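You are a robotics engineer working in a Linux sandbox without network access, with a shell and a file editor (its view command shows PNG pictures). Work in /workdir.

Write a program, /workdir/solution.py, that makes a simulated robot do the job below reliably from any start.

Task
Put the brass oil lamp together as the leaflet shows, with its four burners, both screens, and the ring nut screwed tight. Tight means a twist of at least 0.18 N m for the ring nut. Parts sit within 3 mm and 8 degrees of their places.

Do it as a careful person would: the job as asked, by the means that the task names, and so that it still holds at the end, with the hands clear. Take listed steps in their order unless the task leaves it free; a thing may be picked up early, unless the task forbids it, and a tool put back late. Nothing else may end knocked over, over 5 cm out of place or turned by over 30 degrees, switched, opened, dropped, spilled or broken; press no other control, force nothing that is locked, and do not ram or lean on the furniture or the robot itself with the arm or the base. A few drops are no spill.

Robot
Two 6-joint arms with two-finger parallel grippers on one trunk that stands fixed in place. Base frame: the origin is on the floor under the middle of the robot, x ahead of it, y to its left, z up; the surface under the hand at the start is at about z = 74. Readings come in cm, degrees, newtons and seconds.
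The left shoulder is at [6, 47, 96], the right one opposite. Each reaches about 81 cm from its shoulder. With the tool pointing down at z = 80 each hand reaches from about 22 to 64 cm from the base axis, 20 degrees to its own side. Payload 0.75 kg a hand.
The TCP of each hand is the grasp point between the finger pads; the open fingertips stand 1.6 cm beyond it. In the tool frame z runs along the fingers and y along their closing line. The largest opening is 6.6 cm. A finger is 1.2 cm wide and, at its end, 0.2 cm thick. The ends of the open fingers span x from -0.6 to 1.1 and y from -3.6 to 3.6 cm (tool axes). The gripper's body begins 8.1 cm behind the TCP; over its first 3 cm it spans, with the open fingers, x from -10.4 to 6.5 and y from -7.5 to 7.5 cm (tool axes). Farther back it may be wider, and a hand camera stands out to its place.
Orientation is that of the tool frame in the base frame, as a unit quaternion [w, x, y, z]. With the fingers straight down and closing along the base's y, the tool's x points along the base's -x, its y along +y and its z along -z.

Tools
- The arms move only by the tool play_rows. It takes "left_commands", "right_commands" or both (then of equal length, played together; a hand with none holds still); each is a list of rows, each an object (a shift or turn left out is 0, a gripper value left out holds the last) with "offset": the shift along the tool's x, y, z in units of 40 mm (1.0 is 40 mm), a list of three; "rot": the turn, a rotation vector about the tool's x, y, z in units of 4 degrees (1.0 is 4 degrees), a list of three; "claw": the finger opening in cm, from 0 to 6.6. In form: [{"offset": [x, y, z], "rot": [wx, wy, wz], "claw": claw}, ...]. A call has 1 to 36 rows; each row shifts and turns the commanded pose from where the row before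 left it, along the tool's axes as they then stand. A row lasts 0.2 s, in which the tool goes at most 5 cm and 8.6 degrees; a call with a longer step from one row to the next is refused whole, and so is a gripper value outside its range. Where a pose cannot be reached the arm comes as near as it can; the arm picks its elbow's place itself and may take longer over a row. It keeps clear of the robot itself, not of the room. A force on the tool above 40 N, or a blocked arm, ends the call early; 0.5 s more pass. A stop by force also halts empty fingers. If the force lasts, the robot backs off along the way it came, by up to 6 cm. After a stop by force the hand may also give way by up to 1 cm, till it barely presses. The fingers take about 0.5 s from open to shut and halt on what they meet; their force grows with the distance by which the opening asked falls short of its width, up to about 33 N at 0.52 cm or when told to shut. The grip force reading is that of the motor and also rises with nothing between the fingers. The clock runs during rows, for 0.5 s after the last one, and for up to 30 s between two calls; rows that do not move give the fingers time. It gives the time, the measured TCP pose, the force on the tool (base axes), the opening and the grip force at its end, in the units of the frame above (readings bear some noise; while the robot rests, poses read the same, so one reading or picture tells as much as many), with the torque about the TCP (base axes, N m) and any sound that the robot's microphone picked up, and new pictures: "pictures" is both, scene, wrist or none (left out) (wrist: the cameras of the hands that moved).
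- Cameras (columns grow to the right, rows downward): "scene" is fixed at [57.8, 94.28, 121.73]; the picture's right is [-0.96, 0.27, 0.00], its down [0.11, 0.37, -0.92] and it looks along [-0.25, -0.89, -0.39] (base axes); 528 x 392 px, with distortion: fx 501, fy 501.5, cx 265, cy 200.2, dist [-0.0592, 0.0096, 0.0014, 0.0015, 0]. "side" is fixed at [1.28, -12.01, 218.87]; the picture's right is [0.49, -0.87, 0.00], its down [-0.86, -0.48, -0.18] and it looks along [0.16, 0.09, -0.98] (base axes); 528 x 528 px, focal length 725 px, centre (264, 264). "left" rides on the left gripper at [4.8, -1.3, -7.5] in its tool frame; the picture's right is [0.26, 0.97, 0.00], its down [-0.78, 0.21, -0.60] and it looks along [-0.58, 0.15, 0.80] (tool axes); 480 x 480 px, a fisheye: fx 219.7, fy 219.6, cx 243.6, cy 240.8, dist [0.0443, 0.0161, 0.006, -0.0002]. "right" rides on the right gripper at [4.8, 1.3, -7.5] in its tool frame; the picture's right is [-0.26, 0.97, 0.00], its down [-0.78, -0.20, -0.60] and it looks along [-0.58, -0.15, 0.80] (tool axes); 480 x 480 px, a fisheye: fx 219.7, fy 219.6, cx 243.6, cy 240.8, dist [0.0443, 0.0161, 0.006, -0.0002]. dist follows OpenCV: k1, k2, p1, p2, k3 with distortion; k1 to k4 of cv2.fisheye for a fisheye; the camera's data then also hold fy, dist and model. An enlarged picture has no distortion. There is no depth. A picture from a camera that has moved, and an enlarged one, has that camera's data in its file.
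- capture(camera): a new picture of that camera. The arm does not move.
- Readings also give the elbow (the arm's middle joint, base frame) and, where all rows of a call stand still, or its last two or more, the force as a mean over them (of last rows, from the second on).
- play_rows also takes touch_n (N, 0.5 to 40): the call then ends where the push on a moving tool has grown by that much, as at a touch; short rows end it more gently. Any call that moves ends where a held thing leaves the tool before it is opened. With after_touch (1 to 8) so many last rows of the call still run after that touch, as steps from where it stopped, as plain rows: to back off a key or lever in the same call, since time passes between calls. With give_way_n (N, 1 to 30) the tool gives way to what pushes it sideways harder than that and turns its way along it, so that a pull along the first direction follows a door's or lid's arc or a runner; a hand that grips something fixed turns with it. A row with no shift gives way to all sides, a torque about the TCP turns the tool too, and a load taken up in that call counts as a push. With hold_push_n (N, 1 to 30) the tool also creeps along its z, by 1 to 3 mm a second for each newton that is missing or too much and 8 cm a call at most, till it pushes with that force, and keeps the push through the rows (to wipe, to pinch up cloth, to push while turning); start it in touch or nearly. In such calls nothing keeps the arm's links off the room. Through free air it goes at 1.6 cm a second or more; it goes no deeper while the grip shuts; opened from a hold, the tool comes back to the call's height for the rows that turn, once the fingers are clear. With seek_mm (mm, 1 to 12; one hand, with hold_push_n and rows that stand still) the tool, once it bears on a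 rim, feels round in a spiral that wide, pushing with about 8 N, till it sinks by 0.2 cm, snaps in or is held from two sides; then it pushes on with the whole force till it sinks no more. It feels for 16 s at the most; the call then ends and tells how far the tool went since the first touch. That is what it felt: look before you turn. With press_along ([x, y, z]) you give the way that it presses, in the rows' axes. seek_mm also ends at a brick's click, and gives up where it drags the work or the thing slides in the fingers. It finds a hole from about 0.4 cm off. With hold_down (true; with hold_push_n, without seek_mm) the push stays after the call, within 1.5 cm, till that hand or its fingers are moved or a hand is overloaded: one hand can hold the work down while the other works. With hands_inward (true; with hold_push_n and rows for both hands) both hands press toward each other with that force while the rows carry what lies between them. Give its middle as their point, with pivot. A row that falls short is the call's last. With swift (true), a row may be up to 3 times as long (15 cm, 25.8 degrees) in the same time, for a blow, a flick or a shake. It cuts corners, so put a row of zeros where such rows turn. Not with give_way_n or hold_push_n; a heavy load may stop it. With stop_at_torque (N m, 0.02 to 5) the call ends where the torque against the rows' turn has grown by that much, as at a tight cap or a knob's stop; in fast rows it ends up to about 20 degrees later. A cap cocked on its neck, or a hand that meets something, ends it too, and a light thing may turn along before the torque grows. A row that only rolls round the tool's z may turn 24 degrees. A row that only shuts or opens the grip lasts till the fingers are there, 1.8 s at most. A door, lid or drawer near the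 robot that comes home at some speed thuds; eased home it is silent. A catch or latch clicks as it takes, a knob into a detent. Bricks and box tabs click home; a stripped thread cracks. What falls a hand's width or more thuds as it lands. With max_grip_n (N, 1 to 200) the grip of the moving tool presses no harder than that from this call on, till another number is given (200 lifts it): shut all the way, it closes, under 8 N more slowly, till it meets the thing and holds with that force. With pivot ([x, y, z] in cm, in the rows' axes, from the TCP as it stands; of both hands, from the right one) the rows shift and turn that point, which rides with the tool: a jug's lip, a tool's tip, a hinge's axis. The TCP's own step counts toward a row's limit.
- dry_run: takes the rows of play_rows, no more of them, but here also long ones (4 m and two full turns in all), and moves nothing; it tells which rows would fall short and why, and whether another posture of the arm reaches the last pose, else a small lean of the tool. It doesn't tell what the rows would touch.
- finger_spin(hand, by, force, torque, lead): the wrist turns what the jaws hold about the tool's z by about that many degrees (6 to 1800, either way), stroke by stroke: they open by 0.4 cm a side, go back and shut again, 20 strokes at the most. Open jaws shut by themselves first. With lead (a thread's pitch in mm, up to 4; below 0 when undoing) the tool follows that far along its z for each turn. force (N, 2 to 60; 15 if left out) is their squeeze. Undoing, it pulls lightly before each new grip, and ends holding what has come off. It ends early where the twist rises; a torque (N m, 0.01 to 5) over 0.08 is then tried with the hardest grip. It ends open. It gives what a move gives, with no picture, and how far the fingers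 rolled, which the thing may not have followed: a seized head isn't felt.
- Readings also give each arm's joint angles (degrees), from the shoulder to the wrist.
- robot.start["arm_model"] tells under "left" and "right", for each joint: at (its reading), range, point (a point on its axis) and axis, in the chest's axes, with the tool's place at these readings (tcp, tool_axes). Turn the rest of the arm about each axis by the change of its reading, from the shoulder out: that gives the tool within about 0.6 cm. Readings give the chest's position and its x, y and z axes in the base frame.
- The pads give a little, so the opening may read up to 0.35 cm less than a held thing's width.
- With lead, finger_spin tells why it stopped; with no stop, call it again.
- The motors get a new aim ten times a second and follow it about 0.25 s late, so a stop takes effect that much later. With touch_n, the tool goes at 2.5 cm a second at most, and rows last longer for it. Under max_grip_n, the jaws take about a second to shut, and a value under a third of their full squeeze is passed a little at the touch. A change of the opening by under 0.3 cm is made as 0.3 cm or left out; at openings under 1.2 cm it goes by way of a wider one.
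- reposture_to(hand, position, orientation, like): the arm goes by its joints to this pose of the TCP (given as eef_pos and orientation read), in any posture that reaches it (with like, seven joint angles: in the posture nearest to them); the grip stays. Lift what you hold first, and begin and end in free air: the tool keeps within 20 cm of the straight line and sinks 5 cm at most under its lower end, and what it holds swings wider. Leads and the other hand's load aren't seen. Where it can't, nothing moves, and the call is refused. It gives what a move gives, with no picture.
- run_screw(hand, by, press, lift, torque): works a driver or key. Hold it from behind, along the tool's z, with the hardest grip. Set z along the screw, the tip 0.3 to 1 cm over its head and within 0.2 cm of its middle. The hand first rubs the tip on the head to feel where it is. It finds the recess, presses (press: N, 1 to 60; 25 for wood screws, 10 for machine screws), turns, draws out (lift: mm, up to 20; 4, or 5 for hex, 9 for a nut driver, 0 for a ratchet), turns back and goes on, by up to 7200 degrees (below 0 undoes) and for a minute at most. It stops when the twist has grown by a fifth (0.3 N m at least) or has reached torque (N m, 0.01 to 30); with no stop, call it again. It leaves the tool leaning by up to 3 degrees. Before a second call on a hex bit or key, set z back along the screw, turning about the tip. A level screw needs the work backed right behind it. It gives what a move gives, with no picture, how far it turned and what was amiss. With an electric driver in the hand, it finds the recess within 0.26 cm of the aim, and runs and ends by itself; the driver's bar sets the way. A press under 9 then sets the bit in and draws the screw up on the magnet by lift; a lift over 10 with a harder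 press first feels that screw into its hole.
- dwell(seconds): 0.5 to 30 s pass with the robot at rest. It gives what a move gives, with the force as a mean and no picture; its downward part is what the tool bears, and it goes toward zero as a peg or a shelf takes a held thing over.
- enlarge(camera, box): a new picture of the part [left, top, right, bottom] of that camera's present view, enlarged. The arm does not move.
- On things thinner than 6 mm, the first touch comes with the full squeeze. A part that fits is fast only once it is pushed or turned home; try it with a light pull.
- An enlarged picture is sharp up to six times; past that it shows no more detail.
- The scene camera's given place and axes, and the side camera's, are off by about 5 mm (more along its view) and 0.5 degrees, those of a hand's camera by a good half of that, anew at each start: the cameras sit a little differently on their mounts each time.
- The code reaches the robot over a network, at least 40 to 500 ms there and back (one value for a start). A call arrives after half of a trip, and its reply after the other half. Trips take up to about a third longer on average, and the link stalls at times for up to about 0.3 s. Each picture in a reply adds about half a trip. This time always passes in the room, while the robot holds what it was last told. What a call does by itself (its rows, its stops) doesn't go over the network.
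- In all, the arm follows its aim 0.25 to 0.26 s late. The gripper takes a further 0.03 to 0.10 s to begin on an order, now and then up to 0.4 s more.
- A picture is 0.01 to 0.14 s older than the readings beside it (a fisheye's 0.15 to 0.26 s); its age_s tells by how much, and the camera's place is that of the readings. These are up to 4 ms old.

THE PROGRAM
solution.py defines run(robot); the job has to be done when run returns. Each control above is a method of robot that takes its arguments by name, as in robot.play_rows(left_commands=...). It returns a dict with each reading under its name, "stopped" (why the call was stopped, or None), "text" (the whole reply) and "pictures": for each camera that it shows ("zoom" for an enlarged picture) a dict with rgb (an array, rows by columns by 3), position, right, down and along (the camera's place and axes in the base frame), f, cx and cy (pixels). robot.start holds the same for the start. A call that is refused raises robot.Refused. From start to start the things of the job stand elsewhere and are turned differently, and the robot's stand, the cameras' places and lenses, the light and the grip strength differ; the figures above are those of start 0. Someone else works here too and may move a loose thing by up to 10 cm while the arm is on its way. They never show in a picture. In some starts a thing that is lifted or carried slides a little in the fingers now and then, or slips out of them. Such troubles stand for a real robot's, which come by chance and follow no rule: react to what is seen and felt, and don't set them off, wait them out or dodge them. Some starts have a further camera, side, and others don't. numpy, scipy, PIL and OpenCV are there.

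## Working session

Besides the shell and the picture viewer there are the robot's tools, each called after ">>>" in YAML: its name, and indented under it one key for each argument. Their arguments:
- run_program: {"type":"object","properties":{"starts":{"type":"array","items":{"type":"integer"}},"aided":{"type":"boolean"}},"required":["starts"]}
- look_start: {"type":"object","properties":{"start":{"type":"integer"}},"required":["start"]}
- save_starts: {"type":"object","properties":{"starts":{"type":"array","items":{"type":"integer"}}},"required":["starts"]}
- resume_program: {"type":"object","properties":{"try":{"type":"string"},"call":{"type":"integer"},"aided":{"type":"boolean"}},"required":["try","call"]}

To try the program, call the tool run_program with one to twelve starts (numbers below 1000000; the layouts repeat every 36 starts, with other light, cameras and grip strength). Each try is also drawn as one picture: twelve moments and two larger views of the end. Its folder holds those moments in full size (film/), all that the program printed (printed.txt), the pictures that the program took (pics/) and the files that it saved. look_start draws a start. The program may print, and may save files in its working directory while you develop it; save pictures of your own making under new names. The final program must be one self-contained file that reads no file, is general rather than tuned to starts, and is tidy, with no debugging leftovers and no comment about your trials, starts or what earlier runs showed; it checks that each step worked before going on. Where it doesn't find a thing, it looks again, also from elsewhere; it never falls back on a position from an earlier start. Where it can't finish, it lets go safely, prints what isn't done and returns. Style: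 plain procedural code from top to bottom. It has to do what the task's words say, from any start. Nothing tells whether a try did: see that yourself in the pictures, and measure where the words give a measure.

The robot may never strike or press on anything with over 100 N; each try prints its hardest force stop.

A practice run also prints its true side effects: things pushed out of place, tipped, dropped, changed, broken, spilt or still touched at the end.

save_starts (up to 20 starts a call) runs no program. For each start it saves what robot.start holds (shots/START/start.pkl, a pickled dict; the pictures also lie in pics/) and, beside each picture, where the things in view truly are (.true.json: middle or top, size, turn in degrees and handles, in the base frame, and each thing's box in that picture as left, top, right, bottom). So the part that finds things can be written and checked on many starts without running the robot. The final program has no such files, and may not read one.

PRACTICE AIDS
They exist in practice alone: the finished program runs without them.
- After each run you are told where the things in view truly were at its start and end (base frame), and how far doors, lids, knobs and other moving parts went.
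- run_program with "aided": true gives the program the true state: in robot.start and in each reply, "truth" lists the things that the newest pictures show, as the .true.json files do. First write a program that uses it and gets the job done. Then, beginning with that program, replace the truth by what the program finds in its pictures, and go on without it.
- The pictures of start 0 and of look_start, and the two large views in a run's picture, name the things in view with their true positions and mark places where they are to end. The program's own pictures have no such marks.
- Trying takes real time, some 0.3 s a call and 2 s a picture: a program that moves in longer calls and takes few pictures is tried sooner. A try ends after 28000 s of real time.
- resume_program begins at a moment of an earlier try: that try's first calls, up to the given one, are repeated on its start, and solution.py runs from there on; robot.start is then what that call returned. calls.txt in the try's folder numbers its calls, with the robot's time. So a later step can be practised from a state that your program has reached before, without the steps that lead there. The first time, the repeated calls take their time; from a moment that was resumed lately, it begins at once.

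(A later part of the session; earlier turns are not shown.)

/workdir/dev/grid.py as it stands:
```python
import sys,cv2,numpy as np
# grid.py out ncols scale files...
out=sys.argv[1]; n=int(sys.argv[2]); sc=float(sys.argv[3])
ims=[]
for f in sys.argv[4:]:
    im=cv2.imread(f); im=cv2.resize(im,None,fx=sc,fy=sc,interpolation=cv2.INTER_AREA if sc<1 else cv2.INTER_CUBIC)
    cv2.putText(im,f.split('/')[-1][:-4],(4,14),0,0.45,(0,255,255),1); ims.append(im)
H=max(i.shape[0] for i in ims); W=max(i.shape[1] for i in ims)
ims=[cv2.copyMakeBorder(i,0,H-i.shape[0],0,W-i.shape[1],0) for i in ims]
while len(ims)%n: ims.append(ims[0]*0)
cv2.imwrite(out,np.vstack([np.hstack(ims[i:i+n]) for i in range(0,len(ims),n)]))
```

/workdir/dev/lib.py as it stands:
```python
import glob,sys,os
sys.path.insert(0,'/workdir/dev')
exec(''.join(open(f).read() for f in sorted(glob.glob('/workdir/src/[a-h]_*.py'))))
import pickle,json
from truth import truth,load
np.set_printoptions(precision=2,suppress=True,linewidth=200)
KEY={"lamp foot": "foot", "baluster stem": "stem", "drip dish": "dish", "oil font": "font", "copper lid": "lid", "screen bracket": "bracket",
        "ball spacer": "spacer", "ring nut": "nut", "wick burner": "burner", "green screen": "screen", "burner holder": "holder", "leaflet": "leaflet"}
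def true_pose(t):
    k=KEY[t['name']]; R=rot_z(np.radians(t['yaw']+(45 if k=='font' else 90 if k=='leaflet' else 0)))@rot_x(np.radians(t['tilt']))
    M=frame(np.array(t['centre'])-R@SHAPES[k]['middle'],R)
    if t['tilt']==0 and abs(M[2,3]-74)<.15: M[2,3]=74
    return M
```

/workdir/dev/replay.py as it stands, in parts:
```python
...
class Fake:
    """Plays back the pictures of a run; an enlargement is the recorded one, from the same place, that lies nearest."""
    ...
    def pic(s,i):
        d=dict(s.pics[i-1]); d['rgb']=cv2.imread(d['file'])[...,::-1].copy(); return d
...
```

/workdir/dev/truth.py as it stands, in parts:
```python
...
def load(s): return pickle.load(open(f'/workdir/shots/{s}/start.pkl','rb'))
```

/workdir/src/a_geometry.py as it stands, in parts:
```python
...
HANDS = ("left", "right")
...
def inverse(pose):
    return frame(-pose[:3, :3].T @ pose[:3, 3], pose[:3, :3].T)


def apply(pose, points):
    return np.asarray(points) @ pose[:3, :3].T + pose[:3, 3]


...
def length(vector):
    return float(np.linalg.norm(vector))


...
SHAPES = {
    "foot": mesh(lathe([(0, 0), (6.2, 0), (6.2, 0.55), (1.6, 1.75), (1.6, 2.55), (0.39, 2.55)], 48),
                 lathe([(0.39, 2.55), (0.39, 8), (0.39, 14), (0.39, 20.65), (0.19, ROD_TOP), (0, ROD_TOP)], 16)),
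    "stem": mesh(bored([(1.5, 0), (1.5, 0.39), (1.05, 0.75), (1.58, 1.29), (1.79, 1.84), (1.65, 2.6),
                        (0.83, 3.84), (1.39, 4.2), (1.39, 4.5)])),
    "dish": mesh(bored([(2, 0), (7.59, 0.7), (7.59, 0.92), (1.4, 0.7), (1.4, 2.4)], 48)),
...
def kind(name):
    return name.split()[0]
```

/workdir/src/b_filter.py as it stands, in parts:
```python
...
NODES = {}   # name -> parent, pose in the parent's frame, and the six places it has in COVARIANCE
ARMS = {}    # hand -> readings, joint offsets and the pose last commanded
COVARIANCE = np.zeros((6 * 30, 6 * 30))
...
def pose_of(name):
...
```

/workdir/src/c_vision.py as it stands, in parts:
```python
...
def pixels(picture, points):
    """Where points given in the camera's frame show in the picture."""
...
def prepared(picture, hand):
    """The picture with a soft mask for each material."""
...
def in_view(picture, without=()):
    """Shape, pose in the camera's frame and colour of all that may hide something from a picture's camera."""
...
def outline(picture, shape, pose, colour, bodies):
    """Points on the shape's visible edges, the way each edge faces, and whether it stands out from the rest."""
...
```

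>>> resume_program:
  try: "018_start3"
  call: 692
  aided: true

```text
start 3: the program ran to its end; ended at 1294 s after 179 calls; force stops 0; side effects: lamp screen is still touched; picture: runs/020_start3/film.png
truly, at the start (base frame, cm): lamp foot middle [51.1, 3.4, 84.5], turned 95.0 degrees; baluster stem middle [32.9, 10.8, 76.2], turned -15.0 degrees; drip dish middle [40.3, 28.8, 75.2], turned 91.0 degrees; oil font middle [57.5, 24.9, 76.1], turned -175.0 degrees; wick burner middle [39.6, -27.3, 75.6], turned -131.0 degrees; wick burner middle [37.0, -3.8, 75.6], turned 69.0 degrees; wick burner middle [39.3, 0.6, 75.6], turned 55.0 degrees; wick burner middle [62.2, 5.5, 75.6], turned 108.0 degrees; copper lid middle [65.0, 42.0, 74.9], turned -75.0 degrees; screen bracket middle [57.1, -17.1, 74.7], turned 95.0 degrees; ball spacer middle [30.5, 1.4, 75.4], turned 170.0 degrees; green screen middle [48.7, -10.4, 78.2], turned -87.0 degrees; green screen middle [49.1, -16.3, 78.2], turned -87.0 degrees; ring nut middle [48.8, -25.8, 74.9], turned 89.0 degrees; burner holder middle [43.1, -13.4, 74.8], turned -87.0 degrees
truly, at the end (base frame, cm): lamp foot middle [35.6, 7.0, 84.5], turned 94.0 degrees; baluster stem middle [35.6, 7.0, 78.8], turned -15.0 degrees; drip dish middle [35.6, 7.0, 82.3], turned 117.0 degrees; oil font middle [35.6, 7.0, 85.6], turned 131.0 degrees; wick burner middle [35.1, 0.8, 87.1], turned -89.0 degrees; wick burner middle [29.5, 7.4, 87.1], turned 29.0 degrees; wick burner middle [36.1, 13.1, 87.1], turned 68.0 degrees; wick burner middle [41.8, 6.6, 87.1], turned 44.0 degrees; copper lid middle [35.7, 7.0, 88.6], turned -126.0 degrees; screen bracket middle [35.6, 7.0, 90.2], turned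 123.0 degrees; ball spacer middle [35.6, 7.0, 92.3], turned 164.0 degrees; green screen middle [39.8, 0.7, 93.4], turned -57.0 degrees; green screen middle [49.1, -16.2, 80.3], turned -87.0 degrees; ring nut middle [35.6, 7.0, 96.8], turned -110.0 degrees; burner holder middle [43.1, -13.4, 74.8], turned -87.0 degrees; leaflet middle [80.4, 5.4, 87.3], turned -77.0 degrees
Traceback (most recent call last):
  File "solution.py", line 1687, in run
    place(robot, pick(robot, name, goals), name, goals); save_state(name.replace(" ", ""))
    ~~~~~^^^^^^^^^^^^^^^^^^^^^^^^^^^^^^^^^^^^^^^^^^^^^^
  File "solution.py", line 1610, in wrapped
    try: return fn(*a, **k)
                ~~^^^^^^^^^
  File "solution.py", line 1482, in place
    target = carry(robot, hand, name, goals)
  File "solution.py", line 1435, in carry
    raise Trouble("the %s can't be put down as it is held" % name)
<run_path>.Trouble: the screen 2 can't be put down as it is held

t 1292.7 pics 66 cpu 28.627260652
```

```bash
cd /workdir; grep -v "fit f\|  ->\|jaws left 5.8" runs/020_start3/log.txt | cut -c1-250 | head -150
```

```text
 994.0   move left call 693 [35.91  7.04 98.83] az 22 tilt 1 miss [0.1  0.05 0.14] 0.3 F [10.4, -12.3, 3.5] w 3.86
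 994.0 down 0.12000000000000244 [0.03 0.03 0.31] [-1.11 -0.76  0.58] [10.4, -12.3, 3.5]
 996.3   move left call 696 [35.88  7.04 98.48] az 76 tilt 2 miss [-0.01  0.12 -0.08] 0.3 F [-9.9, 12.6, -3.3] w 3.89
 996.3 down 0.0 [-0.01  0.14 -0.07] [ 0.29 -0.05  0.11] [-9.9, 12.6, -3.3]
 996.3 True
 996.3 > let_go left nut
 998.1   jaws left 5.23 -> 5.18 0.0 [-5.7, 8.5, -1.2]
1000.1   move left call 700 [ 35.94   6.87 102.29] az 75 tilt 2 miss [ 0.1  -0.   -0.18] 0.2 F [-3.6, 4.7, -1.3] w 5.18
1000.1 rests [ 0.   -0.01  0.06] [-0.22  0.14  4.89]
1000.1 ring [[-0.7   0.71 -0.   35.9 ]
 [ 0.71  0.7   0.    6.91]
 [ 0.    0.   -1.   98.75]
 [ 0.    0.    0.    1.  ]]
1002.4   move left call 703 [ 35.89   6.89 102.87] az 174 tilt 0 miss [-0.01 -0.02  0.12] 0.2 F [11.2, -16.1, 4.7] w 5.78
1004.2   move left call 704 [ 35.88   6.93 100.77] az 131 tilt 0 miss [-0.01  0.02  0.01] 0.2 F [11.1, -14.0, 3.7] w 5.78
1004.2 nut [-0.    0.01  0.86] -130.26137860852575 [False, True] true [35.7, 7.0, 97.5] yaw -135.0 tilt 0 err [ 0.19 -0.04  0.04] [(94.0, [35.7, 7.0, 84.5]), (131.0, [35.7, 7.0, 85.6]), (124.0, [35.7, 7.0, 90.2]), (165.0, [35.7, 7.0, 92.3])]
1006.9   move left call 707 [35.88  6.98 99.56] az 135 tilt 0 miss [-0.01  0.03  0.03] 0.3 F [10.7, -14.0, 3.7] w 5.78
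1006.9 nut [0.   0.01 0.88] -130.21675205136523 [True, True] true [35.7, 7.0, 97.5] yaw -135.0 tilt 0 err [ 0.19 -0.04  0.05] [(94.0, [35.7, 7.0, 84.5]), (131.0, [35.7, 7.0, 85.6]), (124.0, [35.7, 7.0, 90.2]), (165.0, [35.7, 7.0, 92.3])]
1009.2   move left call 710 [35.94  6.99 98.86] az 30 tilt 0 miss [0.06 0.03 0.02] 0.2 F [11.1, -13.0, 3.0] w 5.78
1009.2 hand off [0.06 0.04 0.02] [-0.03 -0.14  0.07]
1009.2 STATE stroke0 call 710
1010.2   jaws left 0 -> 3.94 21.8 [6.8, -8.4, 0.0]
1013.4 stroke 0 99.09139000404724 [-0.02  0.07 -0.16] [-0.22, -0.22, 0.05] [2.8, -4.0, -2.4] 3.97 None
1019.6 nut [-0.    0.01  0.84] 130.79933661447262 [False, True] true [35.7, 7.1, 97.5] yaw 125.0 tilt 0 err [ 0.2  -0.13  0.02] [(94.0, [35.7, 7.0, 84.5]), (131.0, [35.7, 7.0, 85.6]), (124.0, [35.7, 7.0, 90.2]), (165.0, [35.7, 7.0, 92.3])]
1019.6 hand off [0.02 0.13 0.04] [-0.31 -0.3  -0.8 ]
1019.6 STATE stroke1 call 716
1022.6   jaws left 0 -> 4.02 22.1 [-1.3, 0.4, -4.0]
1027.8 stroke 1 179.31059843771985 [-0.01 -0.09 -0.1 ] [-0.14, -0.11, 0.04] [-0.2, -1.0, -3.9] 4.02 None
1034.0 nut [-0.    0.01  0.78] -48.396355173052086 [False, True] true [35.7, 7.0, 97.4] yaw -54.0 tilt 0 err [ 0.18 -0.04  0.05] [(94.0, [35.7, 7.0, 84.5]), (131.0, [35.7, 7.0, 85.6]), (124.0, [35.7, 7.0, 90.2]), (165.0, [35.7, 7.0, 92.3])]
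1034.0 hand off [-0.05  0.17  0.2 ] [-0.3  -0.28 -1.22]
1034.0 STATE stroke2 call 722
1036.9   jaws left 0 -> 4.05 22.0 [4.2, -5.6, 0.0]
1042.1 stroke 2 179.45053286796664 [-0.02  0.01 -0.08] [-0.24, -0.13, 0.1] [-1.5, 1.3, -3.7] 4.05 None
1048.5 nut [-0.    0.01  0.72] 131.99933441315608 [False, True] true [35.6, 7.1, 97.4] yaw 127.0 tilt 0 err [ 0.27 -0.13 -0.  ] [(94.0, [35.7, 7.0, 84.5]), (131.0, [35.7, 7.0, 85.6]), (124.0, [35.7, 7.0, 90.2]), (165.0, [35.7, 7.0, 92.3])]
1048.5 hand off [0.06 0.18 0.47] [-0.31 -0.64 -1.5 ]
1050.8   move left call 729 [35.86  6.98 99.18] az 105 tilt 0 miss [-0.01  0.04 -0.01] 0.2 F [-9.1, 12.2, -4.9] w 5.75
1051.8   move left call 730 [35.84  7.   98.65] az 133 tilt 0 miss [-0.03  0.05 -0.04] 0.4 F [1.6, -2.5, 4.1] w 5.75
1051.8 STATE stroke3 call 730
1053.3   jaws left 0 -> 3.97 22.1 [-3.3, 3.7, 4.4]
1058.5 stroke 3 181.47549197427654 [ 0.13  0.06 -0.2 ] [0.41, 0.4, 0.04] [-0.2, 1.2, 2.5] 3.94 None
1064.7 nut [-0.    0.01  0.66] -49.224710823639796 [False, True] true [35.7, 7.0, 97.3] yaw -55.0 tilt 0 err [ 0.17 -0.03  0.04] [(94.0, [35.7, 7.0, 84.5]), (131.0, [35.7, 7.0, 85.6]), (124.0, [35.7, 7.0, 90.2]), (165.0, [35.7, 7.0, 92.3])]
1064.7 hand off [ 0.01  0.03 -0.53] [ 0.46  0.37 -0.93]
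1067.6   move left call 737 [35.91  6.91 99.41] az 110 tilt 0 miss [ 0.04 -0.04  0.28] 0.2 F [-0.3, 1.1, -5.5] w 5.83
1068.8   move left call 738 [35.88  6.92 98.88] az -74 tilt 0 miss [ 0.02 -0.03  0.25] 0.2 F [10.8, -12.7, 4.3] w 5.83
1068.8 STATE stroke4 call 738
1070.3   jaws left 0 -> 4.05 21.9 [10.4, -15.0, 3.3]
1075.5 stroke 4 179.8728776439421 [-0.03  0.21 -0.09] [-0.07, 0.04, 0.04] [-0.6, 2.4, -5.7] 4.05 None
1081.8 nut [-0.    0.01  0.6 ] 130.75782532764478 [False, True] true [35.6, 7.1, 97.2] yaw 125.0 tilt 0 err [ 0.28 -0.13  0.07] [(94.0, [35.7, 7.0, 84.5]), (131.0, [35.7, 7.0, 85.6]), (124.0, [35.7, 7.0, 90.2]), (165.0, [35.7, 7.0, 92.3])]
1081.8 hand off [-0.13 -0.01  0.57] [-0.63 -0.37 -0.74]
1084.0   move left call 745 [35.79  6.85 98.91] az 142 tilt 0 miss [-0.08 -0.1  -0.15] 0.1 F [-9.3, 12.6, -5.4] w 5.75
1085.0   move left call 746 [35.88  6.92 98.61] az 71 tilt 0 miss [ 0.01 -0.03  0.05] 0.2 F [10.2, -13.3, 3.4] w 5.75
1085.0 STATE stroke5 call 746
1086.5   jaws left 0 -> 4.02 22.1 [2.1, -4.5, 0.5]
1091.7 stroke 5 179.86684538179327 [ 0.08  0.06 -0.06] [0.08, 0.12, 0.01] [-0.8, -0.7, -3.2] 4.02 None
1097.7 nut [-0.    0.01  0.53] -49.244508411099 [False, True] true [35.7, 7.0, 97.2] yaw -55.0 tilt 0 err [ 0.16 -0.03  0.01] [(94.0, [35.6, 7.0, 84.5]), (131.0, [35.7, 7.0, 85.6]), (124.0, [35.7, 7.0, 90.2]), (165.0, [35.7, 7.0, 92.3])]
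1097.7 hand off [0.06 0.18 0.22] [-0.3  -0.26 -0.27]
1097.7 STATE stroke6 call 752
1100.5   jaws left 0 -> 4.05 21.7 [2.8, -3.9, -1.0]
1105.7 stroke 6 179.67820573982792 [-0.21  0.03 -0.1 ] [-0.13, 0.07, 0.04] [3.0, -5.1, 0.9] 4.05 None
1111.8 nut [-0.    0.01  0.47] 130.77358596532946 [False, True] true [35.6, 7.1, 97.1] yaw 125.0 tilt 0 err [ 0.23 -0.14  0.05] [(94.0, [35.6, 7.0, 84.5]), (131.0, [35.6, 7.0, 85.6]), (124.0, [35.6, 7.0, 90.2]), (165.0, [35.6, 7.0, 92.3])]
1111.8 hand off [0.14 0.12 0.57] [-0.62 -0.71 -0.37]
1114.2   move left call 759 [35.84  6.98 99.03] az 112 tilt 0 miss [0.02 0.03 0.09] 0.4 F [-8.6, 12.1, -3.9] w 5.75
1115.4   move left call 760 [35.82  6.96 98.42] az 172 tilt 0 miss [-0.    0.01 -0.03] 0.2 F [1.8, -0.9, 4.2] w 5.75
1115.4 STATE stroke7 call 760
1116.9   jaws left 0 -> 4.0 22.1 [-6.1, 8.6, 1.0]
1122.2 stroke 7 180.19027639671106 [ 0.1   0.02 -0.16] [0.48, 0.23, 0.07] [2.7, -2.3, 3.8] 3.97 None
1128.4 nut [-0.    0.01  0.4 ] -48.96596801102684 [False, True] true [35.7, 7.0, 97.0] yaw -54.0 tilt 0 err [ 0.1  -0.05  0.08] [(94.0, [35.6, 7.0, 84.5]), (131.0, [35.6, 7.0, 85.6]), (124.0, [35.6, 7.0, 90.2]), (165.0, [35.6, 7.0, 92.3])]
1128.4 hand off [-0.08 -0.02 -0.37] [ 0.22  0.3  -0.92]
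1130.9   move left call 767 [35.77  6.86 99.13] az -169 tilt 0 miss [-0.03 -0.07  0.26] 0.3 F [0.3, -0.4, -5.0] w 5.75
1132.1   move left call 768 [35.73  6.89 98.58] az -74 tilt 0 miss [-0.06 -0.04  0.21] 0.4 F [10.1, -13.3, 3.1] w 5.75
1132.1 STATE stroke8 call 768
1134.0   jaws left 0 -> 4.05 21.7 [-3.0, 2.4, -7.3]
1139.2 stroke 8 180.55892757572516 [ 0.05  0.18 -0.06] [-0.14, -0.03, 0.06] [-4.0, 6.6, -8.3] 4.05 None
1145.5 nut [-0.    0.01  0.33] 130.63561780379558 [False, True] true [35.6, 7.1, 97.0] yaw 125.0 tilt 0 err [ 0.19 -0.16  0.01] [(94.0, [35.6, 7.0, 84.5]), (131.0, [35.6, 7.0, 85.6]), (124.0, [35.6, 7.0, 90.2]), (165.0, [35.6, 7.0, 92.3])]
1145.5 hand off [-0.06  0.08  0.48] [-0.35 -0.5  -0.9 ]
1147.7   move left call 775 [35.89  6.97 98.82] az -14 tilt 0 miss [0.1  0.04 0.02] 0.2 F [-9.9, 11.1, -3.5] w 5.75
1148.9   move left call 776 [35.83  6.98 98.19] az 146 tilt 0 miss [ 0.04  0.06 -0.11] 0.3 F [2.9, -2.1, 3.9] w 5.75
1148.9 STATE stroke9 call 776
1150.4   jaws left 0 -> 3.97 22.4 [-2.9, 5.0, 3.9]
1155.7 stroke 9 180.58883341837242 [ 0.1  -0.01 -0.1 ] [0.18, 0.01, 0.04] [0.1, 0.4, 2.3] 3.94 None
1162.0 nut [-0.    0.01  0.27] -49.98886363071655 [False, True] true [35.7, 7.0, 96.9] yaw -55.0 tilt 0 err [ 0.1  -0.07  0.05] [(94.0, [35.6, 7.0, 84.5]), (131.0, [35.6, 7.0, 85.6]), (124.0, [35.6, 7.0, 90.2]), (165.0, [35.6, 7.0, 92.3])]
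1162.0 hand off [-0.1   0.02 -0.5 ] [ 0.43  0.48 -0.27]
1164.5   move left call 783 [35.8   6.87 99.04] az -10 tilt 0 miss [ 0.01 -0.04  0.3 ] 0.2 F [2.1, -3.3, -3.9] w 5.83
1165.7   move left call 784 [35.73  6.89 98.52] az 114 tilt 0 miss [-0.06 -0.02  0.29] 0.0 F [0.5, -0.9, 3.4] w 5.83
1165.7 STATE stroke10 call 784
1167.2   jaws left 0 -> 4.05 21.7 [-0.9, -1.2, 5.3]
1172.5 stroke 10 179.36143222732952 [ 0.09  0.17 -0.09] [-0.06, 0.07, 0.0] [-3.5, 5.1, 1.4] 4.05 None
1178.7 nut [-0.    0.01  0.21] 130.75035384910942 [False, True] true [35.6, 7.1, 96.9] yaw 126.0 tilt 0 err [ 0.2  -0.17 -0.01] [(94.0, [35.6, 7.0, 84.5]), (131.0, [35.6, 7.0, 85.6]), (124.0, [35.6, 7.0, 90.2]), (165.0, [35.6, 7.0, 92.3])]
1178.7 hand off [0.01 0.07 0.02] [ 0.27  0.18 -0.76]
1178.7 STATE stroke11 call 790
1181.5   jaws left 0 -> 4.02 22.3 [2.3, -3.0, 5.5]
1186.8 stroke 11 179.33901865945424 [ 0.09 -0.02 -0.15] [-0.23, 0.0, 0.08] [-6.0, 6.2, -0.5] 3.97 None
1193.0 nut [0.   0.01 0.15] -48.38506856880152 [False, True] true [35.7, 7.0, 96.8] yaw -54.0 tilt 0 err [ 0.1  -0.07  0.02] [(94.0, [35.6, 7.0, 84.5]), (131.0, [35.6, 7.0, 85.6]), (123.0, [35.7, 7.0, 90.2]), (165.0, [35.6, 7.0, 92.3])]
1193.0 hand off [ 0.08  0.06 -0.12] [ 0.34 -0.02 -1.28]
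1193.0 STATE stroke12 call 796
1195.9   jaws left 0 -> 3.94 22.3 [0.1, 0.7, 0.6]
1198.1    part 0 -75.60945715680177 [0.0, 0.0, 0.1] 3.94 None
1200.3    part 1 -60.834376314993776 [-0.1, -0.13, 0.07] 3.94 None
1202.5    part 2 -45.83478286380421 [-0.1, -0.1, 0.07] 3.94 None
1204.7    part 3 -30.481909347971865 [-0.11, -0.15, 0.06] 3.94 None
1206.9    part 4 -15.66794389128016 [-0.19, -0.24, 0.08] 3.94 None
1209.1    part 5 -0.67544377879515 [-0.17, -0.23, 0.1] 3.94 None
1211.3    part 6 14.221003084032027 [-0.24, -0.24, 0.18] 3.94 None
1213.6    part 7 28.78500940331327 [-0.21, -0.32, 0.3] 3.94 None
1215.8    part 8 44.59712050276018 [-0.07, -0.09, 0.03] 3.78 None
1217.9 STOPPED stopped in row 6 (left hand): the held thing left the tool; the commanded pose is now the measured one
1217.9    part 9 55.349995233668636 [0.02, -0.17, -0.03] 0.65 stopped in row 6 (left hand): the held thing left the tool; the commanded pose is now the measured one
1217.9 stroke 12 145.5330793191943 [ 0.05  0.17 -0.2 ] [0.02, -0.17, -0.03] [3.0, -5.1, 6.1] 0.65 stopped in row 6 (left hand): the held thing left the tool; the commanded pose is now the measured one
1217.9 t: 1217.9
left_eef_pos: [35.7, 7.57, 97.85]
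left_orientation: [-0.017, 0.806, 0.591, -0.018]
left_wrist_force: [3.0, -5.1, 6.1]
left_torque: [0.02, -0.17, -0.03]
left_gripper_width: 0.65
left_gripper_force: 22.1
left_joint angles: [52.2, 29.9, 0.0, 62.5, 1.9, 89.7, -55.4]
left_elbow: [18.3, 31.1, 119.0]
right_eef_pos: [27.4, -10.24, 104.99]
right_orientation: [0.294, -0.475, 0.811, 0.174]
right_wrist_force: [0.1, 0.6, -0.1]
right_torque: [0.02, 0.01, -0.01]
right_gripper_width: 6.56
right_gripper_force: 0.1
right_joint angles: [59.3, -10.5, 0.0, 112.7, 1.6, 37.9, -2.3]
right_elbow: [6.19, -46.7, 126.58]
left joints allow a turn about the tool's z of: [120.0, -230.0]
chest position: [-0.02, 0.02, 96.01]
chest axes: [[1.0, 0.0, 0.0002], [0.0, 1.0, -0.0001], [-0.0002, 0.0001, 1.0]]
stopped in row 6 (left hand): the held thing left the tool; the commanded pose is now the measured one
1219.5 t: 1219.5
left_eef_pos: [35.69, 7.58, 97.86]
left_orientation: [-0.017, 0.806, 0.591, -0.018]
left_wrist_force: [4.0, -6.3, 4.6]
left_mean force: [3.71, -5.08, 5.61]
left_torque: [0.3, 0.06, -0.04]
left_gripper_width: 0.65
left_gripper_force: 21.8
left_joint angles: [52.2, 29.9, 0.0, 62.5, 2.0, 89.7, -55.4]
left_elbow: [18.29, 31.12, 119.08]
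right_eef_pos: [27.4, -10.24, 104.99]
right_orientation: [0.294, -0.475, 0.811, 0.174]
right_wrist_force: [0.1, -0.6, 0.1]
right_mean force: [0.1, -0.07, -0.31]
right_torque: [-0.04, 0.02, 0.03]
right_gripper_width: 6.56
right_gripper_force: 0.0
right_joint angles: [59.3, -10.5, 0.0, 112.7, 1.6, 37.9, -2.3]
right_elbow: [6.19, -46.7, 126.58]
chest position: [-0.02, 0.01, 96.01]
chest axes: [[1.0, 0.0, 0.0001], [0.0, 1.0, 0.0], [-0.0001, 0.0, 1.0]]
```

```bash
cd /workdir; grep -v "  ->" runs/020_start3/log.txt | cut -c1-200 | awk '/STATE screwed/{f=1} f' | head -120; grep -n "" runs/020_start3/calls.txt | sed -n '1,2p;795,798p'; grep "bracket to font" runs/020_start3/log.txt
```

```text
1224.9 STATE screwed call 817
1224.9 > pick screen 1
1224.9 > grasp screen 1
1231.3   move left call 818 [ 30.12  42.02 105.98] az 0 tilt 10 miss [ 0.11  0.02 -0.01] 0.1 F [7.0, -2.4, 4.5] w 6.59
1234.6   move right call 819 [ 49.13 -10.61  87.3 ] az 4 tilt 15 miss [ 0.01 -0.14 -0.12] 0.1 F [-11.1, -9.7, 0.2] w 2.43
1234.6   fit f075 pic 41 right screen 1: e0.77 f0.89 s0.8 n258
1236.8   move right call 821 [ 48.82 -10.54  84.55] az 0 tilt 15 miss [-0.11 -0.16 -0.3 ] 0.5 F [-6.5, -5.4, 2.3] w 2.43
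1238.4   move right call 822 [ 49.02 -10.32  83.04] az 2 tilt 15 miss [0.08 0.05 0.19] 0.4 F [1.6, 1.9, 2.9] w 2.43
1238.4   fit f076 pic 42 right screen 1: e0.76 f0.82 s0.7 n210
1240.3   move right call 824 [ 48.89 -10.28  81.31] az 2 tilt 15 miss [-0.05  0.07 -0.04] 0.2 F [0.2, 0.0, 4.4] w 2.43
1240.3   fit f077 pic 43 right screen 1: e0.76 f0.78 s0.8 n222
1242.0   move right call 826 [ 48.89 -10.41  80.65] az 1 tilt 14 miss [-0.04 -0.06 -0.1 ] 0.4 F [-2.7, -2.7, 3.5] w 2.43
1243.0   move right call 827 [ 48.9  -10.42  80.28] az 1 tilt 14 miss [-0.03 -0.07 -0.12] 0.4 F [-3.7, -3.0, 3.4] w 2.43
1244.1   jaws right 0 -> 0.19 22.1 [-0.3, 0.5, 3.5]
1246.3   move right call 829 [ 49.02 -10.41  84.3 ] az 2 tilt 14 miss [ 0.08 -0.05  0.02] 0.4 F [0.4, 0.9, -6.2] w 0.19
1246.3   fit f078 pic 44 right screen 1: e0.69 f0.89 s1.1 n145
1246.3 > place right screen 1
1250.7   move right call 831 [40.09  0.91 99.65] az 35 tilt 15 miss [-0.07  0.07 -0.06] 0.2 F [-11.1, -17.3, -6.5] w 0.19
1250.7   fit f079 pic 45 right screen 1: e0.67 f0.90 s0.5 n151
1250.7 > watch left
1255.1   move left call 833 [37.74 14.44 98.66] az -75 tilt 40 miss [-0.03  0.02 -0.11] 0.5 F [-6.7, 6.3, 0.1] w 6.59
1255.1   fit f080 pic 46 left foot: e0.68 f0.97 s0.6 n67
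1256.5   move right call 835 [40.05  0.81 99.95] az 35 tilt 15 miss [-0.06 -0.02  0.16] 0.1 F [1.6, 4.6, -3.9] w 0.19
1256.5   fit f081 pic 47 right bracket: e0.71 f1.00 s1.6 n354
1256.5   fit f082 pic 47 right screen 1: e0.69 f0.90 s0.4 n166
1256.5   fit f083 pic 48 left bracket: e0.77 f0.88 s1.1 n269
1256.5   fit f084 pic 48 left screen 1: e0.73 f0.95 s1.6 n332
1259.2   move right call 838 [40.04  0.69 98.22] az 34 tilt 15 miss [-0.03 -0.01 -0.15] 0.2 F [13.0, 18.8, 4.4] w 0.19
1259.2   fit f085 pic 49 right bracket: e0.72 f1.00 s1.8 n344
1259.2   fit f086 pic 49 right screen 1: e0.69 f0.92 s0.3 n181
1259.2   fit f087 pic 50 left bracket: e0.77 f0.90 s0.8 n312
1259.2   fit f088 pic 50 left screen 1: e0.68 f0.97 s1.2 n197
1261.4   move right call 841 [40.15  0.78 97.39] az 34 tilt 14 miss [ 0.04  0.04 -0.26] 0.3 F [-11.0, -16.3, -5.8] w 0.19
1261.4   fit f089 pic 51 right bracket: e0.73 f1.00 s1.5 n169
1261.4   fit f090 pic 51 right screen 1: e0.69 f0.94 s0.4 n189
1261.4   fit f091 pic 52 left bracket: e0.75 f0.91 s0.6 n348
1261.4   fit f092 pic 52 left screen 1: e0.65 f0.96 s1.3 n222
1263.4   move right call 844 [40.11  0.72 97.14] az 34 tilt 14 miss [-0.02 -0.04 -0.06] 0.1 F [11.2, 15.3, 1.1] w 0.19
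1263.4   fit f093 pic 53 right bracket: e0.72 f0.99 s1.1 n168
1263.4   fit f094 pic 53 right screen 1: e0.68 f0.94 s0.5 n193
1263.4   fit f095 pic 54 left bracket: e0.73 f0.87 s0.4 n152
1263.4   fit f096 pic 54 left screen 1: e0.65 f0.96 s0.7 n229
1263.4 off [-0.01 -0.01  1.39] [ 0.09 -0.18  0.07] [ True  True]
1265.6   move right call 847 [40.08  0.72 95.91] az 35 tilt 14 miss [-0.06 -0.03 -0.33] 0.3 F [-2.9, -3.5, -0.5] w 0.19
1265.6   fit f097 pic 55 right bracket: e0.74 f1.00 s0.9 n150
1265.6   fit f098 pic 55 right screen 1: e0.68 f0.95 s0.4 n168
1265.6   fit f099 pic 56 left bracket: e0.72 f0.90 s1.4 n152
1265.6   fit f100 pic 56 left screen 1: e0.64 f0.97 s0.7 n188
1265.6 down 0.5000000000000001 [-0.05 -0.02  0.16] [-0.04  0.22  0.25] [-2.9, -3.5, -0.5]
1267.5   move right call 850 [40.16  0.74 95.64] az 35 tilt 14 miss [ 0.05 -0.02 -0.12] 0.2 F [10.2, 15.1, 5.4] w 0.19
1267.5   fit f101 pic 57 right bracket: e0.77 f0.99 s1.0 n161
1267.5   fit f102 pic 57 right screen 1: e0.68 f0.94 s0.3 n167
1267.5   fit f103 pic 58 left bracket: e0.72 f0.90 s2.4 n162
1267.5   fit f104 pic 58 left screen 1: e0.65 f0.98 s0.6 n178
1267.5 down 0.0 [ 0.02 -0.   -0.08] [ 0.1  -0.01  0.1 ] [10.2, 15.1, 5.4]
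1267.5 > let_go right screen 1
1270.3   jaws right 1.4 -> 1.4 0.1 [-7.0, -10.4, -4.0]
1272.5   move right call 854 [39.33  0.08 99.58] az 34 tilt 14 miss [ 0.06 -0.02  0.06] 0.2 F [3.1, 3.6, -4.4] w 1.4
1272.5   fit f105 pic 59 left screen 1: e0.67 f0.93 s1.1 n270
1272.5   fit f106 pic 60 right screen 1: e0.77 f0.86 s1.5 n216
1272.5 rests [ 0.01 -0.04 -0.05] [ 0.33 -0.42 -0.04]
1272.5 STATE screen1 call 856
1272.5 > pick screen 2
1272.5 > grasp screen 2
1277.2   move left call 857 [ 30.01  41.97 105.94] az -1 tilt 10 miss [ 0.08 -0.08 -0.02] 0.4 F [6.6, -2.1, 1.7] w 6.59
1281.2   move right call 858 [ 48.86 -16.55  87.22] az 3 tilt 35 miss [-0.06 -0.03 -0.07] 0.2 F [0.6, 0.2, 4.2] w 2.4
1281.2   fit f107 pic 61 right screen 2: e0.78 f0.85 s0.8 n214
1283.3   move right call 860 [ 48.96 -16.43  84.91] az 3 tilt 35 miss [-0.   -0.05  0.1 ] 0.2 F [1.0, 1.5, 3.8] w 2.4
1285.1   move right call 861 [ 48.96 -16.37  82.81] az 3 tilt 35 miss [-0.01  0.02 -0.  ] 0.2 F [1.1, 1.1, 4.2] w 2.4
1285.1   fit f108 pic 62 right screen 2: e0.76 f0.82 s1.1 n191
1287.0   move right call 863 [ 48.97 -16.35  81.31] az 3 tilt 35 miss [-0.02  0.01  0.01] 0.2 F [-1.4, -0.7, 3.7] w 2.4
1287.0   fit f109 pic 63 right screen 2: e0.74 f0.77 s0.7 n210
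1288.5   move right call 865 [ 49.01 -16.51  80.67] az 2 tilt 35 miss [-0.   -0.15 -0.04] 0.3 F [-6.0, -5.6, 3.6] w 2.4
1289.5   move right call 866 [ 49.02 -16.38  80.3 ] az 3 tilt 35 miss [ 0.01 -0.02 -0.07] 0.3 F [-5.9, -5.8, 4.4] w 2.4
1290.5   jaws right 0 -> 0.19 22.1 [-3.8, -2.9, 3.1]
1292.7   move right call 868 [ 49.06 -16.26  84.17] az 3 tilt 35 miss [ 0.01  0.01 -0.14] 0.3 F [0.7, -0.5, -7.5] w 0.19
1292.7   fit f110 pic 64 right screen 2: e0.48 f0.76 s5.9 n167 BAD
1292.7   fit f111 pic 65 right screen 2: e0.57 f0.77 s4.8 n326 BAD
1292.7   fit f112 pic 66 right screen 2: e0.74 f0.80 s2.7 n230
1292.7 > place right screen 2
1292.7 < place TROUBLE the screen 2 can't be put down as it is held
1292.7 left offsets [-0.98  0.07 -0.01  2.07 -1.47  1.62] sd [0.07 0.1  0.15 0.06 0.09 0.21] mount [ 4.65 -1.3  -6.92] [0.02 0.02 0.03] lag [[0.04, -0.24, 0.1, -0.03, -0.03, -0.14], [0.05, -0.16, 0.15
1292.7 right offsets [ 0.42  0.69 -0.65 -1.49 -0.04  1.98] sd [0.07 0.1  0.16 0.07 0.1  0.21] mount [ 4.5   1.37 -7.2 ] [0.02 0.02 0.03] lag [[-0.09, -0.07, -0.4, 0.99, 0.15, -1.15], [-0.1, -0.04, -0.
1292.7 foot [35.83  6.98 74.01] yaw -8.9 tilt 0.1  
1292.7 lid [35.86  6.97 87.64] yaw -54.0 tilt 0.8  
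1292.7 nut [35.85  6.96 93.75] yaw 158.2 tilt 0.2  
1292.7 burner 1 [34.96  0.77 85.46] yaw 36.7 tilt 0.4  
1292.7 screen 1 [39.99  0.64 89.78] yaw 123.1 tilt 0.1  
1292.7 screen 2 [ 49.22 -16.26  76.68] yaw 92.8 tilt 0.9  
1292.7 dish [35.82  6.96 81.09] yaw 21.1 tilt 0.3  
1292.7 font [35.88  6.92 83.52] yaw -8.5 tilt 0.2  
1292.7 stem [35.83  6.99 76.53] yaw -8.5 tilt 0.2  
1292.7 spacer [35.86  6.93 91.09] yaw -9.1 tilt 0.4  
1292.7 burner 2 [29.75  7.83 85.54] yaw -38.7 tilt 0.2  
1292.7 burner 3 [36.79 13.07 85.53] yaw 5.8 tilt 0.1  
1292.7 burner 4 [42.02  6.01 85.46] yaw -68.3 tilt 0.2  
1292.7 bracket [35.88  6.95 89.54] yaw 123.2 tilt 0.6  
1292.7 leaflet [70.4  3.6 74. ] yaw 13.5 tilt 0.0  
1292.7 holder [ 43.43 -13.3   74.  ] yaw -90.0 tilt 0.0  
1:1 1.1 s play_rows
2:2 4.7 s play_rows
795:795 1193.1 s enlarge
796:796 1193.7 s enlarge
797:797 1195.9 s play_rows
798:798 1198.1 s play_rows
1224.9 bracket to font 132.06338675410436
```

View /workdir/runs/020_start3/film.png

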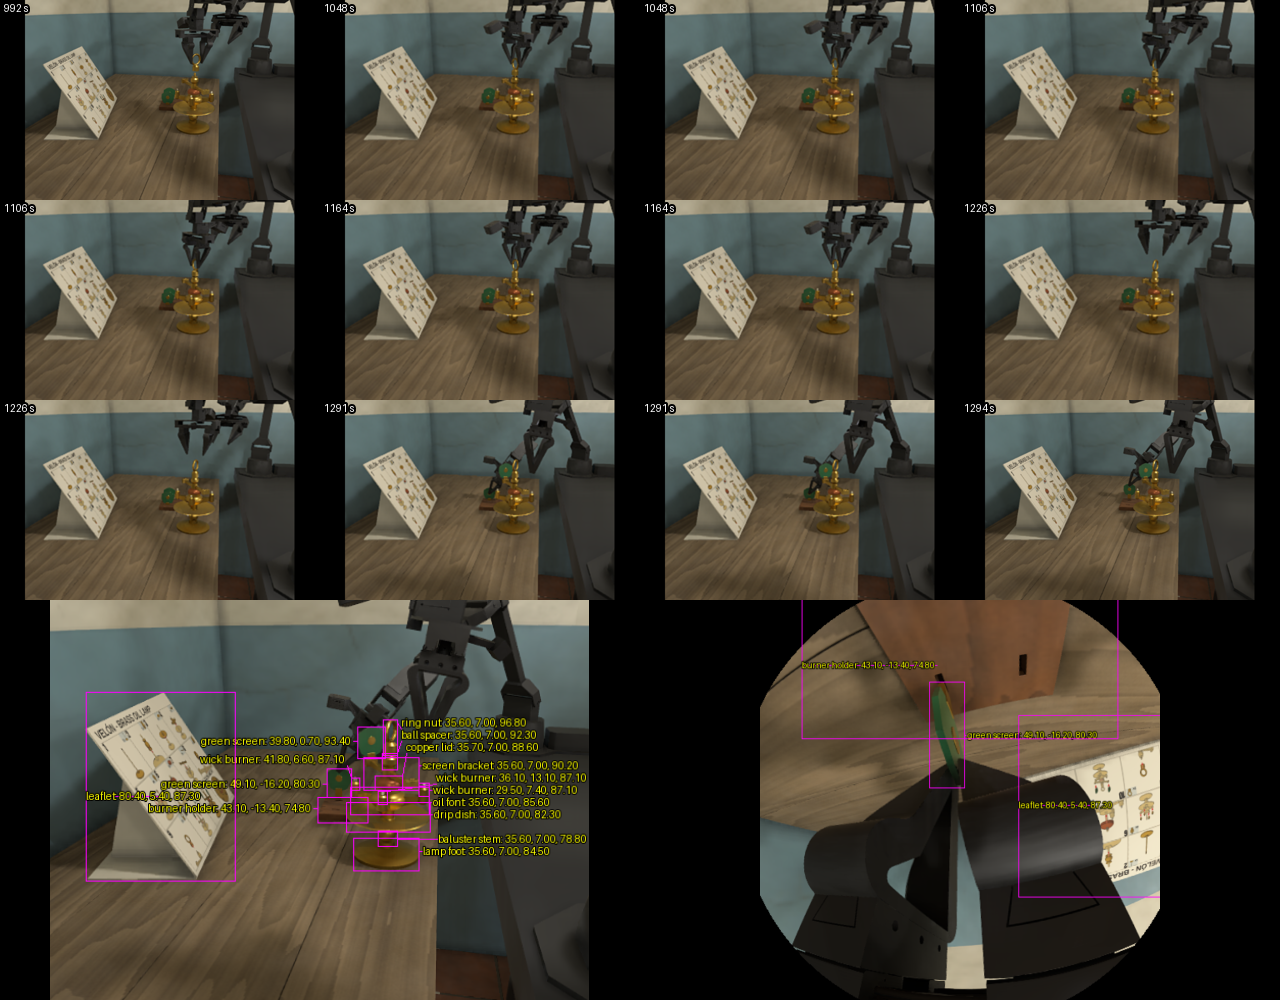

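```bash
cd /workdir; grep "font\|bracket" runs/020_start3/log.txt | grep -v "nut \[" | cut -c1-200 | head -12; echo; grep "font" runs/015_start3/log.txt | cut -c1-170 | tail -32 | head -30;  grep -v "fit f\|  ->" runs/015_start3/log.txt | cut -c1-170 | tail -18
```

```text
1224.9   fit f071 pic 37 left font: e0.21 f0.82 s5.5 n142 BAD
1224.9   fit f072 pic 38 left bracket: e0.28 f0.58 s3.6 n276 BAD
1224.9   fit f073 pic 39 right font: e0.25 f0.92 s10.0 n137 BAD
1224.9   fit f074 pic 40 right bracket: e0.78 f0.95 s1.5 n237
1224.9      -> bracket at [35.91  7.06 89.54] moved [0.1  0.15 0.03] [ 0.13 -0.02 -6.15] true [35.6, 7.0, 90.2] yaw 123.0 tilt 0 err [0.31 0.06 0.09]
1224.9 bracket to font 132.06338675410436
1256.5   fit f081 pic 47 right bracket: e0.71 f1.00 s1.6 n354
1256.5      -> bracket at [35.84  6.93 89.54] moved [-0.03 -0.12  0.01] [-0.23  0.32 -0.26] true [35.6, 7.0, 90.2] yaw 123.0 tilt 0 err [ 0.23 -0.07  0.09]
1256.5   fit f083 pic 48 left bracket: e0.77 f0.88 s1.1 n269
1256.5      -> bracket at [35.86  6.95 89.54] moved [ 0.03  0.01 -0.01] [-0.09  0.09  0.05] true [35.6, 7.0, 90.2] yaw 123.0 tilt 0 err [ 0.26 -0.05  0.09]
1259.2   fit f085 pic 49 right bracket: e0.72 f1.00 s1.8 n344
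1259.2      -> bracket at [35.87  6.96 89.54] moved [0.   0.02 0.  ] [-0.18  0.26 -0.15] true [35.6, 7.0, 90.2] yaw 123.0 tilt 0 err [ 0.27 -0.04  0.09]

 563.0      -> font at [35.96  6.98 83.52] moved [-0.01 -0.   -0.  ] [-0.    0.    0.03] 
 563.0   fit f311 pic 217 right font: e0.72 f0.96 s0.9 n179
 563.0      -> font at [35.96  6.99 83.52] moved [-0.    0.01  0.  ] [0.   0.   0.01] 
 565.5   fit f313 pic 218 left font: e0.59 f0.92 s1.0 n89
 565.5      -> font at [35.96  6.99 83.52] moved [-0. -0. -0.] [-0.    0.    0.03] 
 565.5   fit f315 pic 219 right font: e0.72 f0.96 s0.8 n171
 565.5      -> font at [35.96  6.99 83.52] moved [-0.  0.  0.] [-0.    0.    0.02] 
 606.9   fit f325 pic 228 left font: e0.74 f0.97 s1.1 n208
 606.9      -> font at [35.91  6.99 83.52] moved [-0.   -0.04 -0.  ] [0.   0.01 0.88] 
 606.9   fit f327 pic 229 right font: e0.76 f0.93 s3.1 n133
 606.9      -> font at [35.88  6.92 83.51] moved [-0.03 -0.06 -0.  ] [0.01 0.02 0.01] 
 609.9   fit f329 pic 230 left font: e0.73 f0.96 s0.8 n218
 609.9      -> font at [35.89  6.92 83.52] moved [ 0.01 -0.    0.  ] [ 0.   -0.    0.03] 
 609.9   fit f331 pic 231 right font: e0.77 f0.93 s1.7 n147
 609.9      -> font at [35.89  6.94 83.52] moved [-0.01  0.02  0.  ] [0.   0.01 0.03] 
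 612.1   fit f333 pic 232 left font: e0.73 f0.94 s0.7 n209
 612.1      -> font at [35.89  6.94 83.52] moved [-0.  0. -0.] [ 0.    0.01 -0.01] 
 612.1   fit f335 pic 233 right font: e0.78 f0.93 s0.6 n167
 612.1      -> font at [35.88  6.94 83.52] moved [-0.01  0.    0.  ] [-0.    0.01  0.01] 
 614.2   fit f337 pic 234 left font: e0.73 f0.94 s0.6 n184
 614.2      -> font at [35.88  6.94 83.51] moved [-0.  0. -0.] [ 0.  0. -0.] 
 614.2   fit f339 pic 235 right font: e0.77 f0.92 s0.5 n177
 614.2      -> font at [35.88  6.94 83.52] moved [-0. -0.  0.] [0. 0. 0.] 
 616.9   fit f341 pic 236 left font: e0.70 f0.94 s0.7 n173
 616.9      -> font at [35.88  6.94 83.52] moved [ 0.   -0.01  0.  ] [-0. -0. -0.] 
 616.9   fit f343 pic 237 right font: e0.75 f0.92 s0.8 n157
 616.9      -> font at [35.88  6.94 83.52] moved [-0.01 -0.   -0.  ] [ 0.  0. -0.] 
 619.1   fit f345 pic 238 left font: e0.70 f0.94 s0.8 n168
 619.1      -> font at [35.88  6.94 83.51] moved [ 0.  0. -0.] [0.   0.   0.01] 
 619.1   fit f347 pic 239 right font: e0.75 f0.92 s0.7 n162
 783.5 left offsets [-0.95  0.05  0.02  2.1  -1.46  1.62] sd [0.08 0.11 0.16 0.07 0.1  0.21] mount [ 4.65 -1.3  -6.92] [0.02 0.02 0.03] lag [[0.06, 0.2, -0.02, -0.24, 0.1
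 783.5 right offsets [ 0.42  0.77 -0.8  -1.47  0.05  1.96] sd [0.07 0.12 0.19 0.07 0.12 0.22] mount [ 4.49  1.36 -7.18] [0.02 0.02 0.04] lag [[0.04, 0.07, -0.36, -0.01, 0
 783.5 foot [35.92  7.05 74.01] yaw -8.2 tilt 0.1  
 783.5 lid [35.95  7.03 87.64] yaw -53.3 tilt 0.8  
 783.5 nut [ 46.09 -25.91  75.48] yaw 88.9 tilt 101.7  
 783.5 burner 1 [35.12  0.83 85.46] yaw 37.4 tilt 0.4  
 783.5 screen 1 [ 49.   -10.4   74.59] yaw 93.2 tilt 0.1  
 783.5 screen 2 [ 49.31 -16.43  74.6 ] yaw 93.2 tilt 0.1  
 783.5 dish [35.9   7.02 81.09] yaw 21.8 tilt 0.3  
 783.5 font [35.96  6.99 83.52] yaw -7.8 tilt 0.2  
 783.5 stem [35.91  7.05 76.53] yaw -7.8 tilt 0.1  
 783.5 spacer [35.94  7.01 91.21] yaw -8.4 tilt 0.2  
 783.5 burner 2 [29.82  7.82 85.54] yaw -38.0 tilt 0.2  
 783.5 burner 3 [36.81 13.14 85.53] yaw 6.5 tilt 0.1  
 783.5 burner 4 [42.11  6.15 85.46] yaw -67.7 tilt 0.1  
 783.5 bracket [35.96  7.02 89.51] yaw 126.9 tilt 0.4  
 783.5 leaflet [70.4  3.6 74. ] yaw 13.5 tilt 0.0  
 783.5 holder [ 43.43 -13.3   74.  ] yaw -90.0 tilt 0.0  
```

```bash
cd /workdir; ls runs/020_start3/f07[0-4]*; python dev/grid.py dev/g.png 4 0.8 runs/020_start3/f07[1-4]*
```

```text
runs/020_start3/f070_nut.jpg
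runs/020_start3/f071_font.jpg
runs/020_start3/f072_bracket.jpg
runs/020_start3/f073_font.jpg
runs/020_start3/f074_bracket.jpg
```

View /workdir/dev/g.png

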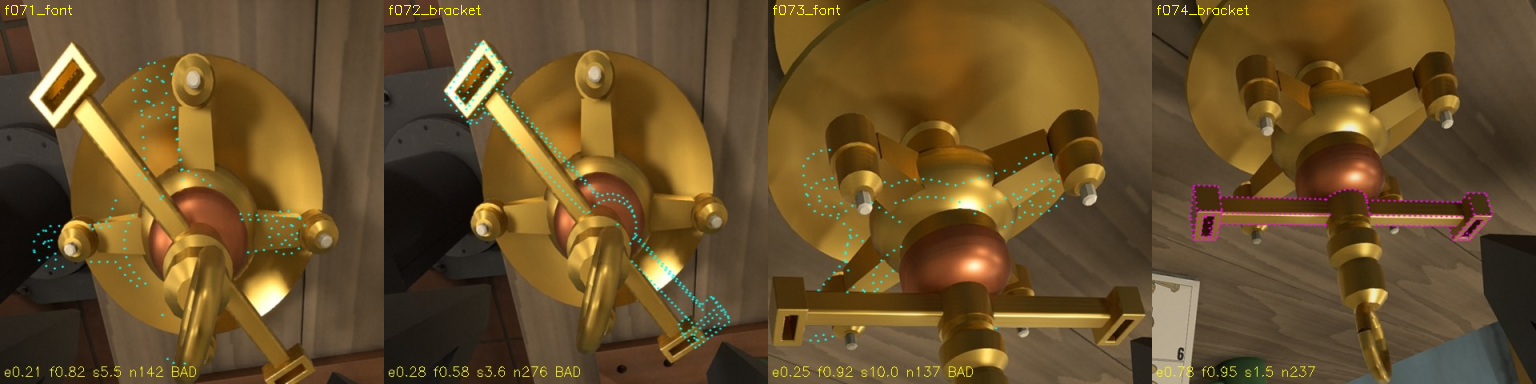

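```bash
cd /workdir; ls runs/015_start3/pics | tail -4; cat runs/015_start3/pics/$(ls runs/015_start3/pics | grep json | tail -1) | head -c 600; echo; cat dev/replay.py | head -40; cat runs/015_start3/printed.txt | tail -5; ls runs/015_start3 | grep -v "^f[0-9]"
```

```text
629_side.json
629_side.png
630_scene.json
630_scene.png
{"position": [28.56, 92.45, 115.53], "right": [-0.9753, -0.2207, 0.0], "down": [-0.0749, 0.3312, -0.9406], "along": [0.2076, -0.9174, -0.3396], "f": 490.0, "cx": 265.0, "cy": 200.2, "fy": 490.4, "dist": [-0.0592, 0.0096, 0.0014, 0.0015, 0], "model": "radial", "age_s": 0.114}
from lib import *
import glob
class Fake:
    """Plays back the pictures of a run; an enlargement is the recorded one, from the same place, that lies nearest."""
    def __init__(s,run):
        s.pics=[]; n=int(run.split('start')[1]); s.start=load(n)
        for f in sorted(glob.glob(f'/workdir/runs/{run}/pics/*.json')):
            if 'true' in f or os.path.basename(f).startswith('000'): continue
            d=json.load(open(f)); d['file']=f[:-4]+'png'; s.pics.append(d)
        s.mount={h:inverse(read_tool(s.start,h))@camera_pose(s.start['pictures'][h]) for h in HANDS}; s.r=dict(s.start)
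    def pic(s,i):
        d=dict(s.pics[i-1]); d['rgb']=cv2.imread(d['file'])[...,::-1].copy(); return d
    def goto(s,i,hand):
        p=s.pic(i); T=camera_pose(p)@inverse(s.mount[hand]); x,y,z,w=Rotation.from_matrix(T[:3,:3]).as_quat()
        s.r[hand+'_eef_pos']=T[:3,3]; s.r[hand+'_orientation']=[w,x,y,z]; note(s.r); return prepared(p,hand)
t 783.5 pics 307 cpu 154.92028344599998
calls.txt
film
film.png
log.txt
pics
printed.txt
solution.py
state_bracket.pkl
state_burner1.pkl
state_burner2.pkl
state_burner3.pkl
state_burner4.pkl
state_dish.pkl
state_font.pkl
state_foot.pkl
state_lid.pkl
state_spacer.pkl
state_stem.pkl
state_survey.pkl
```

```bash
cd /workdir/dev; cat > r1.py <<'E'
from replay import *
n,a,c,l,calls=pickle.load(open('/workdir/runs/015_start3/state_spacer.pkl','rb'))[:5]
F=Fake('015_start3'); NODES.update(n); ARMS.update(a); COVARIANCE[:]=c
ims=[]
N=len(F.pics)-2
for i,hand in ((N-1,'left'),(N,'right')):
    p=F.pic(i); h=min(HANDS,key=lambda h:length(pose_of('camera '+h)[:3,3]-p['position']))
    p=prepared(p,h); im=p['rgb'][...,::-1].copy()
    for name in ('font','bracket','burner 1','burner 2','burner 3','burner 4'):
        pose=inverse(pose_of('camera '+h))@pose_of(name)
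        loc,_,_=outline(p,SHAPES[kind(name)],pose,'brass',in_view(p,[name]))
        for u in pixels(p,apply(pose,loc)) if len(loc) else []: cv2.circle(im,tuple(int(v) for v in u),1,(255,0,255),-1)
    ims.append(im)
cv2.imwrite('g.png',np.hstack(ims))
E
python r1.py
```

```text
(no output)
```

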